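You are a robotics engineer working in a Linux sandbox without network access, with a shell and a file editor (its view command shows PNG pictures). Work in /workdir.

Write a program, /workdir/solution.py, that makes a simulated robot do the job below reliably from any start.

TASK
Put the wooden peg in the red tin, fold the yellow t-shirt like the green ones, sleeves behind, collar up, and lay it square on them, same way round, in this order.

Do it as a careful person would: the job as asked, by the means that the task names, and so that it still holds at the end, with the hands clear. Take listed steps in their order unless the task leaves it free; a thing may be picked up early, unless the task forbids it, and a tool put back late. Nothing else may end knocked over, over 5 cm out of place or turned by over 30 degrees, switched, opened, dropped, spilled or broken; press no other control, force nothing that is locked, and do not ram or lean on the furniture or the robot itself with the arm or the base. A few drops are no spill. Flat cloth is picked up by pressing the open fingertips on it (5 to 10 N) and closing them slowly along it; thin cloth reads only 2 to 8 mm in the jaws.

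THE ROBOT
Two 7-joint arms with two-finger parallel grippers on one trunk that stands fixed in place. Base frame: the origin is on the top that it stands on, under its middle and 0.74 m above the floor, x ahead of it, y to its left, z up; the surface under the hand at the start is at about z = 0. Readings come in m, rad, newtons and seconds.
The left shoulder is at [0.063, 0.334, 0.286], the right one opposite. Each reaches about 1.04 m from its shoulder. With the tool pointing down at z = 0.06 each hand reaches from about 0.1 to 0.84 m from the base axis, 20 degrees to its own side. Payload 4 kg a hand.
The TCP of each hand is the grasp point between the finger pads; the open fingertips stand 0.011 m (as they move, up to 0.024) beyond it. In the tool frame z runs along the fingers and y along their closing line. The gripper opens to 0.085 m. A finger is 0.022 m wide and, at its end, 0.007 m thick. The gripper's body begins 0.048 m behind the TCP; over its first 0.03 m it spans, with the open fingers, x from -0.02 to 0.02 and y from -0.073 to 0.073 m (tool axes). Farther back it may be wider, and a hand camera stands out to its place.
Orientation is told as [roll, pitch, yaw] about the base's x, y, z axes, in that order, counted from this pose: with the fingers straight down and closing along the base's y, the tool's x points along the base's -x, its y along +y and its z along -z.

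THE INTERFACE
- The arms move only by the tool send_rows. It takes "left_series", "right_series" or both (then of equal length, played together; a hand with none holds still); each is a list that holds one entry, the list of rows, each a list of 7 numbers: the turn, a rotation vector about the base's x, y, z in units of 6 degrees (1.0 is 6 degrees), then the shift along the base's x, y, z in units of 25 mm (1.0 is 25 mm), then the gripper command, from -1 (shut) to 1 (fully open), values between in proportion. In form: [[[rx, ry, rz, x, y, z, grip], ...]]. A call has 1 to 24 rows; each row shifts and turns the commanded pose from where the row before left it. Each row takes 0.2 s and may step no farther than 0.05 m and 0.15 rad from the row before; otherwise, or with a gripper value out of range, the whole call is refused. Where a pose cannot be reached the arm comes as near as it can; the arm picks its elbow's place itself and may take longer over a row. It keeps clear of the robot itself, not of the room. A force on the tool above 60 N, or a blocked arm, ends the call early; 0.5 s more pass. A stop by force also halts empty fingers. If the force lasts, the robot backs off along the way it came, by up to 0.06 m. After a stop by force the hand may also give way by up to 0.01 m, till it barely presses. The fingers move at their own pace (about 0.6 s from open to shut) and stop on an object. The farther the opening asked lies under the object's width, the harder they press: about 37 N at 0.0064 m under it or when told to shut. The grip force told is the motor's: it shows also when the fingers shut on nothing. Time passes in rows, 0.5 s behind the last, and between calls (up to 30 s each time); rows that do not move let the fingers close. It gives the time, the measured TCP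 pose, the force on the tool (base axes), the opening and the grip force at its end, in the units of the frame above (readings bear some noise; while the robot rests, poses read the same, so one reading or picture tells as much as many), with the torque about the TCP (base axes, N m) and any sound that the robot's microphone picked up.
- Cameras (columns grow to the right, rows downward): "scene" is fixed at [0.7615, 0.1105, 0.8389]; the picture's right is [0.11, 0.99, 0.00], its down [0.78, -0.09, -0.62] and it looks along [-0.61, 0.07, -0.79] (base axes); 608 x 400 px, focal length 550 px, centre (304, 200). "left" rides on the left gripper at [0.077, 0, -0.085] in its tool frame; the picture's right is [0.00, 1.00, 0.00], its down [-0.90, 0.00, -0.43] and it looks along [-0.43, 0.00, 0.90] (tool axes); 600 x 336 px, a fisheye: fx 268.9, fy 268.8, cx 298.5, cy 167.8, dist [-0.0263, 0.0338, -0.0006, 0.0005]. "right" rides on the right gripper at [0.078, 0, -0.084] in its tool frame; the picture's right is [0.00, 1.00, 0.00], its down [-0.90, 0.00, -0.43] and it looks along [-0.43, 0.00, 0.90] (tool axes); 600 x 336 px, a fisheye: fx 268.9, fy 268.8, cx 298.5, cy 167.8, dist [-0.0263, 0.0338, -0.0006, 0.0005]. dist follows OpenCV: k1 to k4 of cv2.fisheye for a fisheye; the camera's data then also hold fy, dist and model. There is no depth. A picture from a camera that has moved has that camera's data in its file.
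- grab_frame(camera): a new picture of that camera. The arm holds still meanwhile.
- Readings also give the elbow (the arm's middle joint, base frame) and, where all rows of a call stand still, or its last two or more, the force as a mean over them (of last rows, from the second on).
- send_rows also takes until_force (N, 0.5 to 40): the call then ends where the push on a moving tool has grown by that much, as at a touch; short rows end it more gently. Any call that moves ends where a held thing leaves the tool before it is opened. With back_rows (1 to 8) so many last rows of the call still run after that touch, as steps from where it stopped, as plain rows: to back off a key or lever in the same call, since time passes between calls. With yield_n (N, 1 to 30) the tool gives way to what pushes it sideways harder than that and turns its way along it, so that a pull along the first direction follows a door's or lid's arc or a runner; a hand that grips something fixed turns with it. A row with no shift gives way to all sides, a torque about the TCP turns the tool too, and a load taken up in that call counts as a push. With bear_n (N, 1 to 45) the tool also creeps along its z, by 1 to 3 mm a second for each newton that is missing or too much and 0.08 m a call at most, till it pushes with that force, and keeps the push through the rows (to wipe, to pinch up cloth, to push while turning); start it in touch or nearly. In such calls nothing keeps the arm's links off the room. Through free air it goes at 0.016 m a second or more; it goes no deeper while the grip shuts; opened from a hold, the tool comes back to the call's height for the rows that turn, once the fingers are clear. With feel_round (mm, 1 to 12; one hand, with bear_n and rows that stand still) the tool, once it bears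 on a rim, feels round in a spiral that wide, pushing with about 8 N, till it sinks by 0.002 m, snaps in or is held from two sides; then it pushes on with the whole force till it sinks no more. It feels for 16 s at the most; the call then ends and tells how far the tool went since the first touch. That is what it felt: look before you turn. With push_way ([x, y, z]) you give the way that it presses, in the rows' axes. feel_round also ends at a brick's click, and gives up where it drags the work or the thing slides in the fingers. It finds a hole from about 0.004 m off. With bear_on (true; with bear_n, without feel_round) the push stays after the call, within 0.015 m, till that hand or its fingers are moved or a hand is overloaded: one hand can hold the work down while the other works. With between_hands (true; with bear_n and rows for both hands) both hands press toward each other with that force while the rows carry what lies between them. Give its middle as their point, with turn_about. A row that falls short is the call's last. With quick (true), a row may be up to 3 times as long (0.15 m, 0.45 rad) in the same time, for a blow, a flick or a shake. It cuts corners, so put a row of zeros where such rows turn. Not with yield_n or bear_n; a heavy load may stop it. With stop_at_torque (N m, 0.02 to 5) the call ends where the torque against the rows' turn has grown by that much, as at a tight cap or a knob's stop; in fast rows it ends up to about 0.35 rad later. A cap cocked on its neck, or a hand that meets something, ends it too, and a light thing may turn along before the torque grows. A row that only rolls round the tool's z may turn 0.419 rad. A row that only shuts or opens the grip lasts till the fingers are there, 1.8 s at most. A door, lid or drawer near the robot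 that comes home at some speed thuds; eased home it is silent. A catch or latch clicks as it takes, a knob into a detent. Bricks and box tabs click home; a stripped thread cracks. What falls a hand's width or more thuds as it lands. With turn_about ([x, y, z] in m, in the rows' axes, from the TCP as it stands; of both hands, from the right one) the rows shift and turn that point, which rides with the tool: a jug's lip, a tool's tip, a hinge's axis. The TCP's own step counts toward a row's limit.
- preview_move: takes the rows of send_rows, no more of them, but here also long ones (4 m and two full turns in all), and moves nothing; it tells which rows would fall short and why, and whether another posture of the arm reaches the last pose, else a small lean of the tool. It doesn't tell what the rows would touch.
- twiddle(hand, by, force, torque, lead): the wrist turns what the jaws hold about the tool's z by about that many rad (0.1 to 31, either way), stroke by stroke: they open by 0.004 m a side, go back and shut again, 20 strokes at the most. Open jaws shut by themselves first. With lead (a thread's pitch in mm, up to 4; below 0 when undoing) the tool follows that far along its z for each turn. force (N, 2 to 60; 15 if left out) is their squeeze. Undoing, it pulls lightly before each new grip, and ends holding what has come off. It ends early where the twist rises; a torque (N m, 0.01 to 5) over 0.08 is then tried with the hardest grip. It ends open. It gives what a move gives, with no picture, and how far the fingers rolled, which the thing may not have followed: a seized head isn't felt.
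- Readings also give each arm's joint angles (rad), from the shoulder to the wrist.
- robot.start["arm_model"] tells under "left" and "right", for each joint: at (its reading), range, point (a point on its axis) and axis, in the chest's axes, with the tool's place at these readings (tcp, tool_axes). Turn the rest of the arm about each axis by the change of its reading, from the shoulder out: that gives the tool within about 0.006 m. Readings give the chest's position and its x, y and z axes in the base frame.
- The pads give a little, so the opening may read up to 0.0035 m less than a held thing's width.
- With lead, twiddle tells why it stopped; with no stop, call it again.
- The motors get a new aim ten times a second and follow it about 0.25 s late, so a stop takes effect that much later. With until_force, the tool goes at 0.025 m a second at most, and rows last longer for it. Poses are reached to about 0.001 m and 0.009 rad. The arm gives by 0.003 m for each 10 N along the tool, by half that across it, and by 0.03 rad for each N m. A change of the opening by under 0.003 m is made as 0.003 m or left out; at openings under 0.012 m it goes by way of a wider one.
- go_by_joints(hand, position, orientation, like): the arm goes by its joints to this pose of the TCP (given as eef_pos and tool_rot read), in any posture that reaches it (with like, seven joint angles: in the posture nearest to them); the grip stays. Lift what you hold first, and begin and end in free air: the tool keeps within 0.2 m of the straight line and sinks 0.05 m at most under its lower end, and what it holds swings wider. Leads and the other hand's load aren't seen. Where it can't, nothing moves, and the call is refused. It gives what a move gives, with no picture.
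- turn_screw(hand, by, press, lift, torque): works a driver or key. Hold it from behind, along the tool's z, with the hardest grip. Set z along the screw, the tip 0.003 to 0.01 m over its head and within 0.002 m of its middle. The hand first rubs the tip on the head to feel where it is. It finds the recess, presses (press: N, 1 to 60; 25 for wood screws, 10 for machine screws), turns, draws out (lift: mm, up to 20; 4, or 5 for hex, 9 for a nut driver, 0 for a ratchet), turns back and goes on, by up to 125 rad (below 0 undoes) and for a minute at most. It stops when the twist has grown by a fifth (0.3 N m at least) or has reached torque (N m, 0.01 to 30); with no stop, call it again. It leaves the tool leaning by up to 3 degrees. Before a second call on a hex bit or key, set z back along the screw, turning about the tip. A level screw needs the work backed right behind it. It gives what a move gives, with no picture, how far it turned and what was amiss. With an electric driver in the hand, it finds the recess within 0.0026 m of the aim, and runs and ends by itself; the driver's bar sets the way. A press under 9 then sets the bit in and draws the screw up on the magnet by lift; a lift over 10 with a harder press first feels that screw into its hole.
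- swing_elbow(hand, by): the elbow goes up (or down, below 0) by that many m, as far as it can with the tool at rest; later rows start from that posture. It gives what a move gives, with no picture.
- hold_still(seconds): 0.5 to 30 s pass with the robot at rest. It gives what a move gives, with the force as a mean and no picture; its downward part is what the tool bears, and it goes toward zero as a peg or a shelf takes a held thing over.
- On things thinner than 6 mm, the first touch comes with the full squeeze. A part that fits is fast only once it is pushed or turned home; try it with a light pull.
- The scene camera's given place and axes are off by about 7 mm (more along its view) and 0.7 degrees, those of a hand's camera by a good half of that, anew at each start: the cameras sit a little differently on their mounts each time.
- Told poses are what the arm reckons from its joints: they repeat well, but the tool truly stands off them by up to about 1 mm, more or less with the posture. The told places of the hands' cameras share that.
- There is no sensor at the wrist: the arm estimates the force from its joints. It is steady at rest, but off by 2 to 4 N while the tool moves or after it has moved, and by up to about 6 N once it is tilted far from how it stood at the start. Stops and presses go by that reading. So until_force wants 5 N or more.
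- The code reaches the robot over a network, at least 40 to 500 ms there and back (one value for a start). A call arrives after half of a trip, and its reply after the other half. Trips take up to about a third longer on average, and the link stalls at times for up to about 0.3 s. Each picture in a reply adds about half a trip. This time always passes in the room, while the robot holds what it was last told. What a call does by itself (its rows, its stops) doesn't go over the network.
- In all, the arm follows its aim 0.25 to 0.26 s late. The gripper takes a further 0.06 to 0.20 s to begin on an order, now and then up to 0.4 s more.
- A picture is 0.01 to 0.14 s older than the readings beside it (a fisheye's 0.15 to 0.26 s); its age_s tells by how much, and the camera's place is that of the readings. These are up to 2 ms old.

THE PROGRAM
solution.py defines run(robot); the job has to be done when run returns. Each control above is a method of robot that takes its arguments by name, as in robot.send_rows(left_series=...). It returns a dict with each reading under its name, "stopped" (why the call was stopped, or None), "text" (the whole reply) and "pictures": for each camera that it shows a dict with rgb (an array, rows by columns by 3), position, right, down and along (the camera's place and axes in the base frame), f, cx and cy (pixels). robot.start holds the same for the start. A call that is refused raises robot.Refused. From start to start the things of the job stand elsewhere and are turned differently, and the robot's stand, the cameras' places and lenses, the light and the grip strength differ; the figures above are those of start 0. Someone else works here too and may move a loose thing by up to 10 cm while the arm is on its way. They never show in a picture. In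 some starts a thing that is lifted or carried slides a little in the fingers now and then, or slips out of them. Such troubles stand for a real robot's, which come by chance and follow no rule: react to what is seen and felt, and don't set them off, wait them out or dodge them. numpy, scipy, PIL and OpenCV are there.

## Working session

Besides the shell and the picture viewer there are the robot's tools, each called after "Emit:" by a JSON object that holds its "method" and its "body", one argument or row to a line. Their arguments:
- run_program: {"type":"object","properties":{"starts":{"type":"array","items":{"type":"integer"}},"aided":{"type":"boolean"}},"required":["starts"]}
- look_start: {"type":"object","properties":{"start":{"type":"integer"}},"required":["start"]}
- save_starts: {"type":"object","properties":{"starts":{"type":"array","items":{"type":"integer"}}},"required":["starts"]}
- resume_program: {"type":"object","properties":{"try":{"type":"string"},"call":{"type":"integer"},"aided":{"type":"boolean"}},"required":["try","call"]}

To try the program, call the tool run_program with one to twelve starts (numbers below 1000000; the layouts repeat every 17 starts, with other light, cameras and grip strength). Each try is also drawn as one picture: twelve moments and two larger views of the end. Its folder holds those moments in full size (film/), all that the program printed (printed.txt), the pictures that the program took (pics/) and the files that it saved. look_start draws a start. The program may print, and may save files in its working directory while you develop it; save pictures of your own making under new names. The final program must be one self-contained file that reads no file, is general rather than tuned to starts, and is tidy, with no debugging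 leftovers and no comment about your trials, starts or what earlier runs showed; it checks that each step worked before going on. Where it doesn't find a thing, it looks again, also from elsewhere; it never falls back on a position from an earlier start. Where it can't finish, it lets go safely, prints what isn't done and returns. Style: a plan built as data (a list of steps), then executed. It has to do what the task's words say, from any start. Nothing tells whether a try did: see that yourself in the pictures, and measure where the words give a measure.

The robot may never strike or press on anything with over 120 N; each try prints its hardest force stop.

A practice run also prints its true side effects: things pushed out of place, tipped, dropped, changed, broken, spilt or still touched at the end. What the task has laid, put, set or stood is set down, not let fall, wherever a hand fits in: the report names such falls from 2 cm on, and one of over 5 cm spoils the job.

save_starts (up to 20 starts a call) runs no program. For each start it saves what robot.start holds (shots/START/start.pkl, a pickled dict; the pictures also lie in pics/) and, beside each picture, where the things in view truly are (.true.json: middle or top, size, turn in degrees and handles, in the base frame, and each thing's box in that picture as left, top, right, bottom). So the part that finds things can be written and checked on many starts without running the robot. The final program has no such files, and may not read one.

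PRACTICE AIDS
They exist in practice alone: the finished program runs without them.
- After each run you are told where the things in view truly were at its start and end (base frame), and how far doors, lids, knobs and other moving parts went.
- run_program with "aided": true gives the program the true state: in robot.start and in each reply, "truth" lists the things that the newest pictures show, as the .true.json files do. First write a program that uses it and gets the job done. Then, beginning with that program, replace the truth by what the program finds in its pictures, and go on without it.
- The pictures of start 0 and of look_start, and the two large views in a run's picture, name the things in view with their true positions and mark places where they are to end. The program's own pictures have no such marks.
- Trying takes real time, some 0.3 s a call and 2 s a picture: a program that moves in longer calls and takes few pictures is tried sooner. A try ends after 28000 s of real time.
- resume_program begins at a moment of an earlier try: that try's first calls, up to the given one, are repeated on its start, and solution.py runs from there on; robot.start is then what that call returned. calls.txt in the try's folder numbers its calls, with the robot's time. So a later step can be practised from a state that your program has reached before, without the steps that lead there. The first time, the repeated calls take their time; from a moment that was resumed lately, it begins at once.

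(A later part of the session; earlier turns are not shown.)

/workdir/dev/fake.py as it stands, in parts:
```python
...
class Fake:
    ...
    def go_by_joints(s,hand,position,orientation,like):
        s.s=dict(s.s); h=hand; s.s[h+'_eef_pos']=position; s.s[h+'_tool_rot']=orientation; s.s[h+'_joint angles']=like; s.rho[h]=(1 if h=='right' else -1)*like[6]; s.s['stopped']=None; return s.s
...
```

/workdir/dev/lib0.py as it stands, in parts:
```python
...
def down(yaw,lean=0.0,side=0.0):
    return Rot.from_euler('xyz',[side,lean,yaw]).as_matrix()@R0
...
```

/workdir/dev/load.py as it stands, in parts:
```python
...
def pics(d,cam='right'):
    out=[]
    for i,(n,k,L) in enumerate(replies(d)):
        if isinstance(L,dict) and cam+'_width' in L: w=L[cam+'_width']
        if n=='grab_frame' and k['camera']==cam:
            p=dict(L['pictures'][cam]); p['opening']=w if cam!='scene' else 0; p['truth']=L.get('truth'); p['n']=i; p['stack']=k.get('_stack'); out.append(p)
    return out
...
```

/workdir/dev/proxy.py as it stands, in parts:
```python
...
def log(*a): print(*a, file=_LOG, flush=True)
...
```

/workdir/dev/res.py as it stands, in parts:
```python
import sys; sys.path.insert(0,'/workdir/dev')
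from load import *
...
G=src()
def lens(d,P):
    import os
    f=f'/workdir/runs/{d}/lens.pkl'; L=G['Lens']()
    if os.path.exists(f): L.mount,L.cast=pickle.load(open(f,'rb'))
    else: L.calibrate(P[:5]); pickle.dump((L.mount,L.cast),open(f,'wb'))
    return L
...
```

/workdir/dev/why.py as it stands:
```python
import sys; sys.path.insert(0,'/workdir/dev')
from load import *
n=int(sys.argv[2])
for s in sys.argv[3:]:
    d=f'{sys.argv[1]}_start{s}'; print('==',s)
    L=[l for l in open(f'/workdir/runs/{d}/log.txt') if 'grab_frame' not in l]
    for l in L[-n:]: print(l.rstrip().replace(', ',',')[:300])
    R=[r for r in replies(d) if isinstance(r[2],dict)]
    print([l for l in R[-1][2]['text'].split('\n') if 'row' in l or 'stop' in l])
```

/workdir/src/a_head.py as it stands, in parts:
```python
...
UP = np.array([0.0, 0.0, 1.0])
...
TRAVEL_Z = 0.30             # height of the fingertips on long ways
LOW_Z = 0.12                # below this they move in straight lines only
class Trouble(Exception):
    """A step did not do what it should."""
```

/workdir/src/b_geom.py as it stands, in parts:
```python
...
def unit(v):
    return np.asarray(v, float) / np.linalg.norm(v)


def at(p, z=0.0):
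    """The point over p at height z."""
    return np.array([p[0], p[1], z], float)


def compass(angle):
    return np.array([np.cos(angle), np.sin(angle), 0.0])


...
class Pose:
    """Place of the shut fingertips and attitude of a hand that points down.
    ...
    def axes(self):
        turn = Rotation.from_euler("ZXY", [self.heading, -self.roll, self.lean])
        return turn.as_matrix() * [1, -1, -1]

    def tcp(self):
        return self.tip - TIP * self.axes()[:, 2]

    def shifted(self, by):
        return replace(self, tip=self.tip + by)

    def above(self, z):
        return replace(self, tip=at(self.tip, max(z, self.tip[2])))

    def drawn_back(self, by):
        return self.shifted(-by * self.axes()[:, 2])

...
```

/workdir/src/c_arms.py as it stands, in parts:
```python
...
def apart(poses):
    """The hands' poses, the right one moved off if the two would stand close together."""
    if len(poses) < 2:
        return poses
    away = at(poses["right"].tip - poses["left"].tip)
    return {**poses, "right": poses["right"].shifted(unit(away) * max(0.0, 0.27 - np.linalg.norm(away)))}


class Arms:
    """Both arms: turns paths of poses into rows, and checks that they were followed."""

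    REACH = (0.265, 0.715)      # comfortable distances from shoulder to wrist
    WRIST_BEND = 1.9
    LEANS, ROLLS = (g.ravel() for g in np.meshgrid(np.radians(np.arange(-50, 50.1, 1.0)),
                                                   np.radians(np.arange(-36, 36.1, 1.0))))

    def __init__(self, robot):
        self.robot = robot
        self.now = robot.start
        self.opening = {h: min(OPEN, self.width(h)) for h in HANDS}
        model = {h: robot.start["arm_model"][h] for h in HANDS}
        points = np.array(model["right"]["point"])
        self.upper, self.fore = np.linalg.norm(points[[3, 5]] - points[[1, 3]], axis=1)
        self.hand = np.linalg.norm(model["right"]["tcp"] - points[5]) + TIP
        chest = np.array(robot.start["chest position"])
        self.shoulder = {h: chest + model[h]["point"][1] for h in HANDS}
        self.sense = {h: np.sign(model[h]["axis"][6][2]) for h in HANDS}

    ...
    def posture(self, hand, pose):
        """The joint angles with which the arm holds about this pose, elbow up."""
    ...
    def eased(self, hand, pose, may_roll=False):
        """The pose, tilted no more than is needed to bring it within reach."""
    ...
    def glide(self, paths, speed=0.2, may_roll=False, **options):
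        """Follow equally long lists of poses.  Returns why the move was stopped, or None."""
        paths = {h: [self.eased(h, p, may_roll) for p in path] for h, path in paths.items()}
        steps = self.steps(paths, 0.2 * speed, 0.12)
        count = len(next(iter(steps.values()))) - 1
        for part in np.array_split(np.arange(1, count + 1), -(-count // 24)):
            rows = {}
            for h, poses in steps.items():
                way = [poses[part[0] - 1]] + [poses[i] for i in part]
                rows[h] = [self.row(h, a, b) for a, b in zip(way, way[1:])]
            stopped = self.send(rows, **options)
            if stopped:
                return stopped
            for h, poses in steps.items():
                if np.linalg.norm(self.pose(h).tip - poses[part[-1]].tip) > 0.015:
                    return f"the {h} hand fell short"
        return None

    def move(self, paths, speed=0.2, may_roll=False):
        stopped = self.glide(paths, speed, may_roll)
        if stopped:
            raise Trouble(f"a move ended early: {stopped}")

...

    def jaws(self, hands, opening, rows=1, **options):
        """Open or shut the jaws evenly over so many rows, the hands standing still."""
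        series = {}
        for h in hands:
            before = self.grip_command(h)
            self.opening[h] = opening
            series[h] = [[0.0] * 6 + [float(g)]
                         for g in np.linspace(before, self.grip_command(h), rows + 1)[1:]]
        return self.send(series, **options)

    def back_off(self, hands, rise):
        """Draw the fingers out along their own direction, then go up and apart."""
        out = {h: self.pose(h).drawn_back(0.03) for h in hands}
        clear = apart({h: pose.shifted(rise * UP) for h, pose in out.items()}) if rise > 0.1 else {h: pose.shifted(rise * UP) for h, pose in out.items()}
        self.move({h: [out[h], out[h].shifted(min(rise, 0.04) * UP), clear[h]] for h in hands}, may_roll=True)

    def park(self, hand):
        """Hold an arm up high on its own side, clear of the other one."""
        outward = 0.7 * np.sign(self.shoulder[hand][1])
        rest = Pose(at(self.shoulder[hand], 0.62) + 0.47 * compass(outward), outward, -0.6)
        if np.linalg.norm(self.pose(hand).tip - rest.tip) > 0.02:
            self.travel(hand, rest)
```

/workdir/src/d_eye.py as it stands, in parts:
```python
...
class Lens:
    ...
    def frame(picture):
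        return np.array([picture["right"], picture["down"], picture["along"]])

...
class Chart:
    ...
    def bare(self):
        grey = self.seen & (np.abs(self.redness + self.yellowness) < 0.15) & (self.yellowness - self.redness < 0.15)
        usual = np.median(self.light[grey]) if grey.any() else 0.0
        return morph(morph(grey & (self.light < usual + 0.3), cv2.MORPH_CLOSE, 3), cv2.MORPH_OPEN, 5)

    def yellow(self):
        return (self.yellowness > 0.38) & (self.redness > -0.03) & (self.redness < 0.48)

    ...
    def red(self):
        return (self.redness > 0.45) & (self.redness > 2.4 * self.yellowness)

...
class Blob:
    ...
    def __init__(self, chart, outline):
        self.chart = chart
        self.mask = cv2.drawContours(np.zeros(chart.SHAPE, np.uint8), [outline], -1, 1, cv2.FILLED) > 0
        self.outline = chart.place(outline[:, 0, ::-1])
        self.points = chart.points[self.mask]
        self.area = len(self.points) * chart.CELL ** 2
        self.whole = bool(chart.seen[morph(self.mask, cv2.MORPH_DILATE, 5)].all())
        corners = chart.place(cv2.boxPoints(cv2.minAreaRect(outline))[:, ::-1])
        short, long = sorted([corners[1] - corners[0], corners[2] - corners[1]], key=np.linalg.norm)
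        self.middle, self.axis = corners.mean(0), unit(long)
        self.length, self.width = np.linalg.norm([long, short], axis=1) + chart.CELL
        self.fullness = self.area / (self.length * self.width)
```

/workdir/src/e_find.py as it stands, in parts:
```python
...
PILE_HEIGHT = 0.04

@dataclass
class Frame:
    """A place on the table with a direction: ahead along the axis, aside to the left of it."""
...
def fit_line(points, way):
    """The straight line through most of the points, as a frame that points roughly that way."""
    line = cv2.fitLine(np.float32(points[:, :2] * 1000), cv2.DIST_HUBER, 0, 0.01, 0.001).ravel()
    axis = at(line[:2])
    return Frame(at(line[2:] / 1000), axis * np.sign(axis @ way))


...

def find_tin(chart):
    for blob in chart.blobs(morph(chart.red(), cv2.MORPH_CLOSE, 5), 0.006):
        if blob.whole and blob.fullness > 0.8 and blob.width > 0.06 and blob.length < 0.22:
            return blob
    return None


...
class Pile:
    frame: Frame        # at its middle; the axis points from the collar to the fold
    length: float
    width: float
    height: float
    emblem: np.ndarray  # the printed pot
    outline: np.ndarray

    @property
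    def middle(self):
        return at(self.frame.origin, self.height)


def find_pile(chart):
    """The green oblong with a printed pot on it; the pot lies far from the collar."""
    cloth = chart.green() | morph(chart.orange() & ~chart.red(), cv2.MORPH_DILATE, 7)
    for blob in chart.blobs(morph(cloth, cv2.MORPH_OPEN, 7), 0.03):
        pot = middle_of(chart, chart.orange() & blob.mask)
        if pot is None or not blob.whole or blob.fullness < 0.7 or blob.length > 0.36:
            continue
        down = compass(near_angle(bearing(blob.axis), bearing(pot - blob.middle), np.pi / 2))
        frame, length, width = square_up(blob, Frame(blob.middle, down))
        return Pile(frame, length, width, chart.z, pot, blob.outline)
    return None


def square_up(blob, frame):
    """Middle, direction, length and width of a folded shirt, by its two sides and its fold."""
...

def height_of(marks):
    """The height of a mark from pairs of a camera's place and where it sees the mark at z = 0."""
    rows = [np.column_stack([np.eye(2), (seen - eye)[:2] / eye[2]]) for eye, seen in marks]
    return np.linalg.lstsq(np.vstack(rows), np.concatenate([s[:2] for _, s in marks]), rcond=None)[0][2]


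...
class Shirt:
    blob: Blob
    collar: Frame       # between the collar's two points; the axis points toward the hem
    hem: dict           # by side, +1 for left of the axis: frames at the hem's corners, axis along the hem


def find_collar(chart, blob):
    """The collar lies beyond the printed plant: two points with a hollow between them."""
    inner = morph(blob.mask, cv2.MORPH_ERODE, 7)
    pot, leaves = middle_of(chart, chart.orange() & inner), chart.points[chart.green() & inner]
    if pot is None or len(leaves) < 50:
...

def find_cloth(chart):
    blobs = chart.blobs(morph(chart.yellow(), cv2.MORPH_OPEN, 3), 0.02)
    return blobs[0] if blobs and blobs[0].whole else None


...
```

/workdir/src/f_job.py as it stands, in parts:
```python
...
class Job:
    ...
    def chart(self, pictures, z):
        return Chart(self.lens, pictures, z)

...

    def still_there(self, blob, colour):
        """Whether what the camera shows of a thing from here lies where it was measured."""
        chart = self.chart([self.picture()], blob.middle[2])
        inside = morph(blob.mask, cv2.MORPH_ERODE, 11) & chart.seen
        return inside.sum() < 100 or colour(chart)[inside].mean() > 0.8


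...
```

View /workdir/view/s.png

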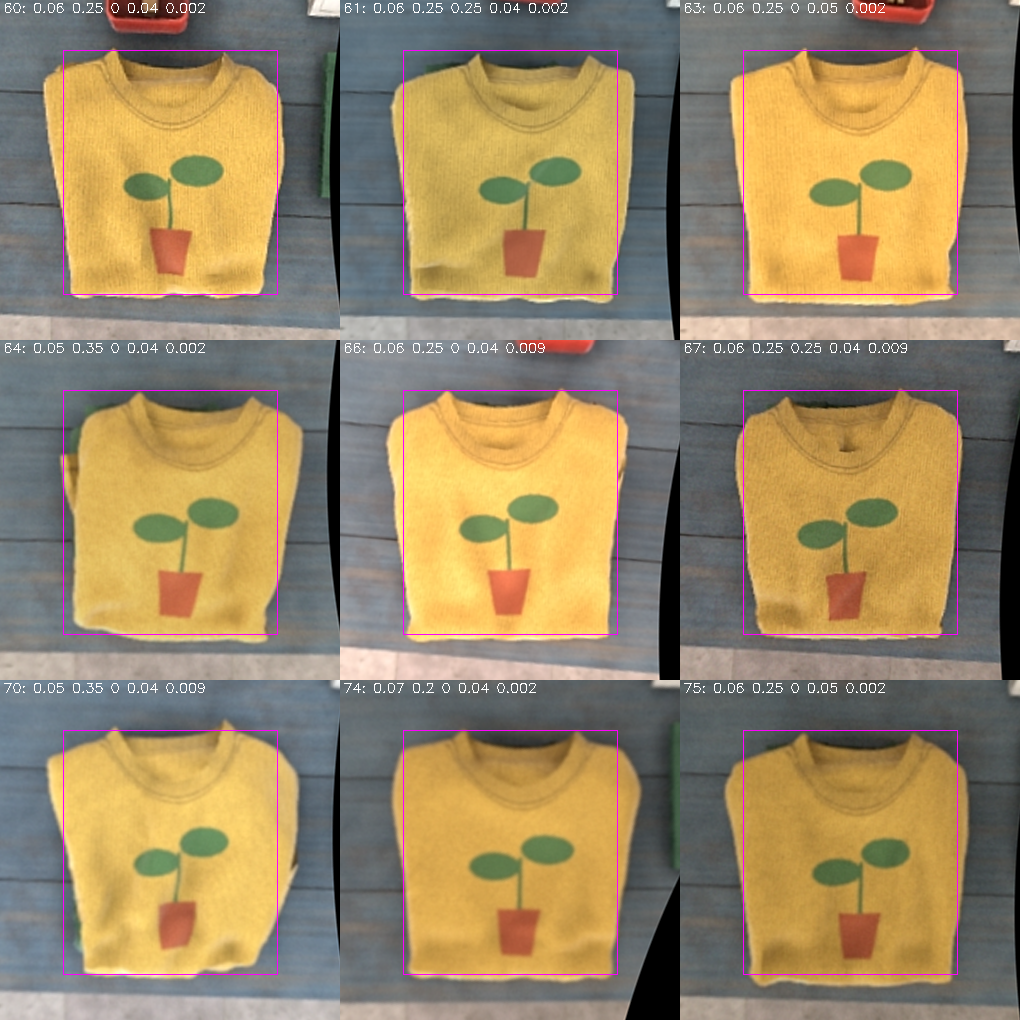

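```bash
cd /workdir && for d in runs/009_start*; do python3 - $d <<'E'
import sys,re
t=open(sys.argv[1]+'/log.txt').read()
f=lambda k:(re.findall('>> '+k+'.*',t) or [''])[-1]
s=f('second'); q=f('strip')
if q:
    mm=lambda x:[[int(round(1000*a)) for a in p] for p in eval(x[x.rindex('[['):])]
    print(sys.argv[1][-2:],re.search(r"SLACK': ([\d.]+)",t).group(1),'second',str(mm(s)).replace(' ',''),'len',re.search(r'\)\) ([\d.]{5})',s).group(1),'| strip',str(mm(q)).replace(' ',''),'collar',re.findall(r'float64\((-?[\d.]{6})',q))
E
done; python3 dev/why.py 009 4 62 65 | cut -c1-260
```

```text
60 0.002 second [[98,219],[85,242],[80,194],[78,196],[72,192]] len 0.481 | strip [[99,92],[93,93],[95,94],[98,99],[95,97]] collar ['-0.2382', '0.0041']
61 0.002 second [[101,191],[95,235],[93,176],[96,180],[95,180]] len 0.480 | strip [[96,104],[97,97],[99,97],[103,103],[102,106]] collar ['-0.2438', '0.0083']
63 0.002 second [[97,176],[96,243],[97,169],[101,174],[101,172]] len 0.484 | strip [[97,99],[96,96],[98,97],[100,100],[100,101]] collar ['-0.2427', '0.0031']
64 0.002 second [[99,179],[91,238],[91,179],[91,182],[91,179]] len 0.485 | strip [[102,101],[96,95],[96,96],[97,97],[99,97]] collar ['-0.2451', '0.0010']
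66 0.009 second [[97,179],[89,218],[88,181],[91,183],[87,180]] len 0.474 | strip [[103,106],[97,95],[96,97],[99,98],[99,99]] collar ['-0.2419', '0.0021']
67 0.009 second [[97,197],[83,232],[72,192],[72,196],[72,192]] len 0.478 | strip [[91,100],[91,92],[94,92],[97,97],[95,104]] collar ['-0.2406', '0.0055']
70 0.009 second [[93,184],[81,227],[74,188],[77,191],[76,173]] len 0.471 | strip [[92,93],[87,88],[89,88],[94,95],[97,104]] collar ['-0.2382', '-0.0031']
74 0.002 second [[99,192],[92,249],[88,181],[92,183],[94,183]] len 0.484 | strip [[101,105],[98,98],[98,97],[103,103],[104,106]] collar ['-0.2447', '0.0033']
75 0.002 second [[103,178],[102,235],[100,176],[98,179],[94,178]] len 0.482 | strip [[102,106],[102,102],[100,100],[102,101],[98,102]] collar ['-0.2439', '0.0095']
== 62
34 GBJ swing<travel<look t=87.2 real=156  r [0.359,0.339,0.26] like [1.2,1.0,0.0,0.5,0.0,1.7,0.0] got [1.1,1.0,-0.1,0.5,0.1,1.4,-0.0] w 0.016
36 GBJ swing<travel<look t=94.1 real=166  r [0.333,0.464,0.287] like [1.3,1.0,0.0,0.5,0.0,1.7,-1.7] got [1.2,1.0,-0.3,0.5,0.5,1.1,-1.8] w 0.016
38 go_by_joints ['swing','travel','set_peg_down'] REFUSED it found no way there; nothing moved
39 swing<travel<set_peg_down t=96.7 real=173  | r [0.342,0.449,0.292] w=0.016 g=44.4 Fz=-1.1 j=[1.2,1.2,-0.4,0.0,0.4,1.4,-1.3]
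['right hand out of reach, approached as far as the arm can: row 4 (row 4: joint 4 at its end (1 is at the shoulder); short by 0.003 m and 0.052 rad)']
== 65
43 GBJ swing<travel<look t=103.2 real=183  r [0.336,0.286,0.322] like [1.2,0.8,0.0,0.6,0.0,1.7,0.0] got [1.2,0.8,0.1,0.6,-0.1,1.5,0.0] w 0.0161
45 GBJ swing<travel<look t=107.9 real=191  r [0.495,-0.16,0.452] like [0.3,0.3,0.0,1.0,0.0,1.8,1.2] got [0.2,0.3,-0.1,1.0,-0.2,1.7,1.2] w 0.0161
47 GBJ swing<travel<look t=110.9 real=197  r [0.32,-0.432,0.452] like [-0.6,-0.1,0.0,1.5,0.0,1.7,1.6] got [-0.5,-0.1,0.1,1.5,-0.2,1.7,1.6] w 0.0161
49 GBJ swing<travel<look t=118.7 real=209 STOP stopped (right hand): the held thing left the tool; the commanded pose is now the measured one r [0.067,0.108,0.36] like [1.5,0.2,0.0,1.5,0.0,1.4,-0.7] got [1.4,0.2,-0.0,1.5,-0.1,1.2,-0.6] w 0.0
['stopped (right hand): the held thing left the tool; the commanded pose is now the measured one']
```

```bash
cd /workdir && cp -r src /tmp/src_v2 && python3 - <<'E'
import re
def sub(f,a,b):
    s=open(f).read(); assert s.count(a)==1,(f,a,s.count(a)); open(f,'w').write(s.replace(a,b))
def cut(f,a,b,new=''):
    s=open(f).read(); i=s.index(a); j=s.index(b,i); open(f,'w').write(s[:i]+new+s[j:])
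A='src/c_arms.py'
sub(A,'''    WRIST_BEND = 1.9
''','''    WRIST_BEND = 1.9
    SHORT = "a hand fell short of its goal"
''')
sub(A,'''                    return f"the {h} hand fell short"''','''                    return self.SHORT''')
cut(A,'    def move(self','    def jaws(self','''    def move(self, paths, speed=0.2, may_roll=False, exact=True):
        stopped = self.glide(paths, speed, may_roll)
        if stopped and (exact or stopped != self.SHORT):
            raise Trouble(f"a move ended early: {stopped}")

    def swing(self, hand, pose):
        """Go through free air by the joints, so that the arm ends elbow up; by rows if that is refused."""
        pose = self.eased(hand, pose, may_roll=True)
        attitude = Rotation.from_matrix(pose.axes() * [-1, 1, -1]).as_euler("xyz")
        try:
            self.now = self.robot.go_by_joints(hand=hand, position=pose.tcp().tolist(),
                                               orientation=attitude.tolist(), like=self.posture(hand, pose))
        except self.robot.Refused:
            self.move({hand: [pose]}, may_roll=True, exact=False)
        if self.now["stopped"]:
            raise Trouble(f"a move ended early: {self.now['stopped']}")

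    def overhead(self, hand, pose):
        """The pose at travelling height, drawn in to where the arm is far from stretched."""
        out = at(pose.tip - self.shoulder[hand])
        return pose.above(TRAVEL_Z).shifted(-unit(out) * max(0.0, np.linalg.norm(out) - 0.66))

    def travel(self, hand, goal):
        """Go to the goal, or as near as the arm comes: directly if it is near, else up, across and down."""
        here = self.pose(hand)
        turn = abs(goal.heading - here.heading)
        if np.linalg.norm(goal.tip - here.tip) < 0.015 and turn < 0.1:
            return
        far = np.linalg.norm(at(goal.tip - here.tip)) > 0.13 or turn > 0.5
        if far and here.tip[2] < TRAVEL_Z - 0.08:
            rise = [here.above(LOW_Z)] * int(here.tip[2] < LOW_Z) + [self.overhead(hand, here)]
            self.move({hand: rise}, 0.22, may_roll=True, exact=False)
            if self.pose(hand).tip[2] < LOW_Z:
                raise Trouble(f"the {hand} hand could not rise")
        if far and goal.tip[2] < TRAVEL_Z - 0.08:
            self.swing(hand, self.overhead(hand, goal))
        if far or min(here.tip[2], goal.tip[2]) > LOW_Z:
            self.swing(hand, goal.above(LOW_Z))
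        if np.linalg.norm(self.pose(hand).tip - goal.tip) > 0.004:
            self.move({hand: [goal]}, may_roll=True, exact=False)

''')
cut(A,'    def back_off(self','    def park(self','''    def back_off(self, hands, rise):
        """Draw the fingers out along their own direction and go up; on a long rise, also apart."""
        out = {h: self.pose(h).drawn_back(0.03) for h in hands}
        paths = {h: [pose, pose.shifted(min(rise, 0.04) * UP)] for h, pose in out.items()}
        if rise > 0.04:
            for h, pose in apart({h: pose.shifted(rise * UP) for h, pose in out.items()}).items():
                paths[h].append(pose)
        self.move(paths, may_roll=True, exact=False)

''')
sub(A,'''        rest = Pose(at(self.shoulder[hand], 0.62) + 0.47 * compass(outward), outward, -0.6)
        if np.linalg.norm(self.pose(hand).tip - rest.tip) > 0.02:
            self.travel(hand, rest)
''','''        self.travel(hand, Pose(at(self.shoulder[hand], 0.62) + 0.47 * compass(outward), outward, -0.6))
''')
D='src/d_eye.py'
sub(D,'''        self.fullness = self.area / (self.length * self.width)
''','''        self.fullness = self.area / (self.length * self.width)
        self.hull_fullness = cv2.contourArea(cv2.convexHull(outline)) * chart.CELL ** 2 / (self.length * self.width)
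''')
F='src/e_find.py'
sub(F,'blob.whole and blob.fullness > 0.8 and','blob.whole and blob.hull_fullness > 0.8 and')
sub(F,'''    line = cv2.fitLine(''','''    if len(points) < 2:
        raise Trouble("an edge was not made out")
    line = cv2.fitLine(''')
cut(F,'def height_of','@dataclass\nclass Shirt')
sub(F,'''    frame: Frame        # at its middle; the axis points from the collar to the fold
    length: float
    width: float
    height: float
    emblem: np.ndarray  # the printed pot
    outline: np.ndarray

    @property
    def middle(self):
        return at(self.frame.origin, self.height)
''','''    blob: Blob
    frame: Frame        # at its middle; the axis points from the collar to the fold
    length: float
    width: float

    @property
    def middle(self):
        return at(self.frame.origin, PILE_HEIGHT)
''')
sub(F,'''        frame, length, width = square_up(blob, Frame(blob.middle, down))
        return Pile(frame, length, width, chart.z, pot, blob.outline)
''','''        return Pile(blob, *square_up(blob, Frame(blob.middle, down)))
''')
E
cat > /tmp/t1.py <<'E'
import sys; sys.path.insert(0,'/workdir/dev')
from load import *
from res import lens,G
morph=G['morph']
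def stats(c,mask,colour,pic,r):
    near=c.near(pic['position'],r)&c.seen
    ins=morph(mask,cv2.MORPH_ERODE,11)&near; out=~morph(mask,cv2.MORPH_DILATE,11)&near
    return int((c.bare()&ins).sum()),int(ins.sum()),int((morph(colour,cv2.MORPH_OPEN,3)&out).sum())
def one(d):
    P=pics(d); L=lens(d,P); o=[]
    for i,p in enumerate(P):
        if p['stack'][1]!='still_there': continue
        tin=p['stack'][2]=='set_peg_down'; z=0.04 if tin else 0.004
        b=None
        for q in P[:i][::-1]:
            if q['stack'][1]=='look':
                b=G['find_tin' if tin else 'find_cloth'](G['Chart'](L,[q],z))
                if b is not None: break
        if b is None: continue
        c=G['Chart'](L,[p],z); col=c.red() if tin else c.yellow(); r=0.2
        s=stats(c,b.mask,col,p,r)
        w=[min(sum(stats(c,np.roll(b.mask,(int(k*np.cos(a)),int(k*np.sin(a))),(0,1)),col,p,r)[::2]) for a in np.arange(8)*np.pi/4) for k in (10,20)]
        o.append(('T' if tin else 'C')+str(s+tuple(w)).replace(' ',''))
    return d[4:]+' '+' '.join(o)
from multiprocessing import Pool
for r in Pool(4).map(one,sorted(x.split('/')[-1] for x in glob.glob('/workdir/runs/009*'))): print(r)
E
python3 /tmp/t1.py
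```

```text
start60 T(0,997,12,117,503) C(0,7776,0,2,19) C(0,10560,11,148,759) C(0,5655,0,0,0)
start61 T(0,1136,0,95,439) C(0,8331,0,3,207) C(0,9797,0,74,540) C(0,5799,0,0,0)
start62 
start63 T(0,1119,0,100,432) C(0,9003,0,25,481) C(0,9912,0,73,662) C(0,5689,0,0,0)
start64 T(0,1046,0,96,460) C(0,8398,0,4,297) C(0,9126,2,63,600) C(0,4765,0,0,0)
start65 
start66 T(0,1126,0,123,452) C(0,7558,0,8,26) C(0,8831,0,89,616) C(0,5695,0,0,0)
start67 T(0,949,10,150,476) C(0,8051,0,3,360) C(0,9016,8,47,361) C(0,5369,0,0,0)
start70 T(0,1099,0,118,447) C(0,8240,0,16,54) C(0,9685,11,39,427) C(0,4256,0,0,0)
start71 
start74 T(0,1049,0,95,507) C(0,10388,0,135,880) C(0,11356,0,199,848) C(0,6051,0,0,0)
start75 T(0,1028,0,126,455) C(0,8267,0,2,15) C(0,9751,21,31,513) C(0,6057,0,0,0)
```

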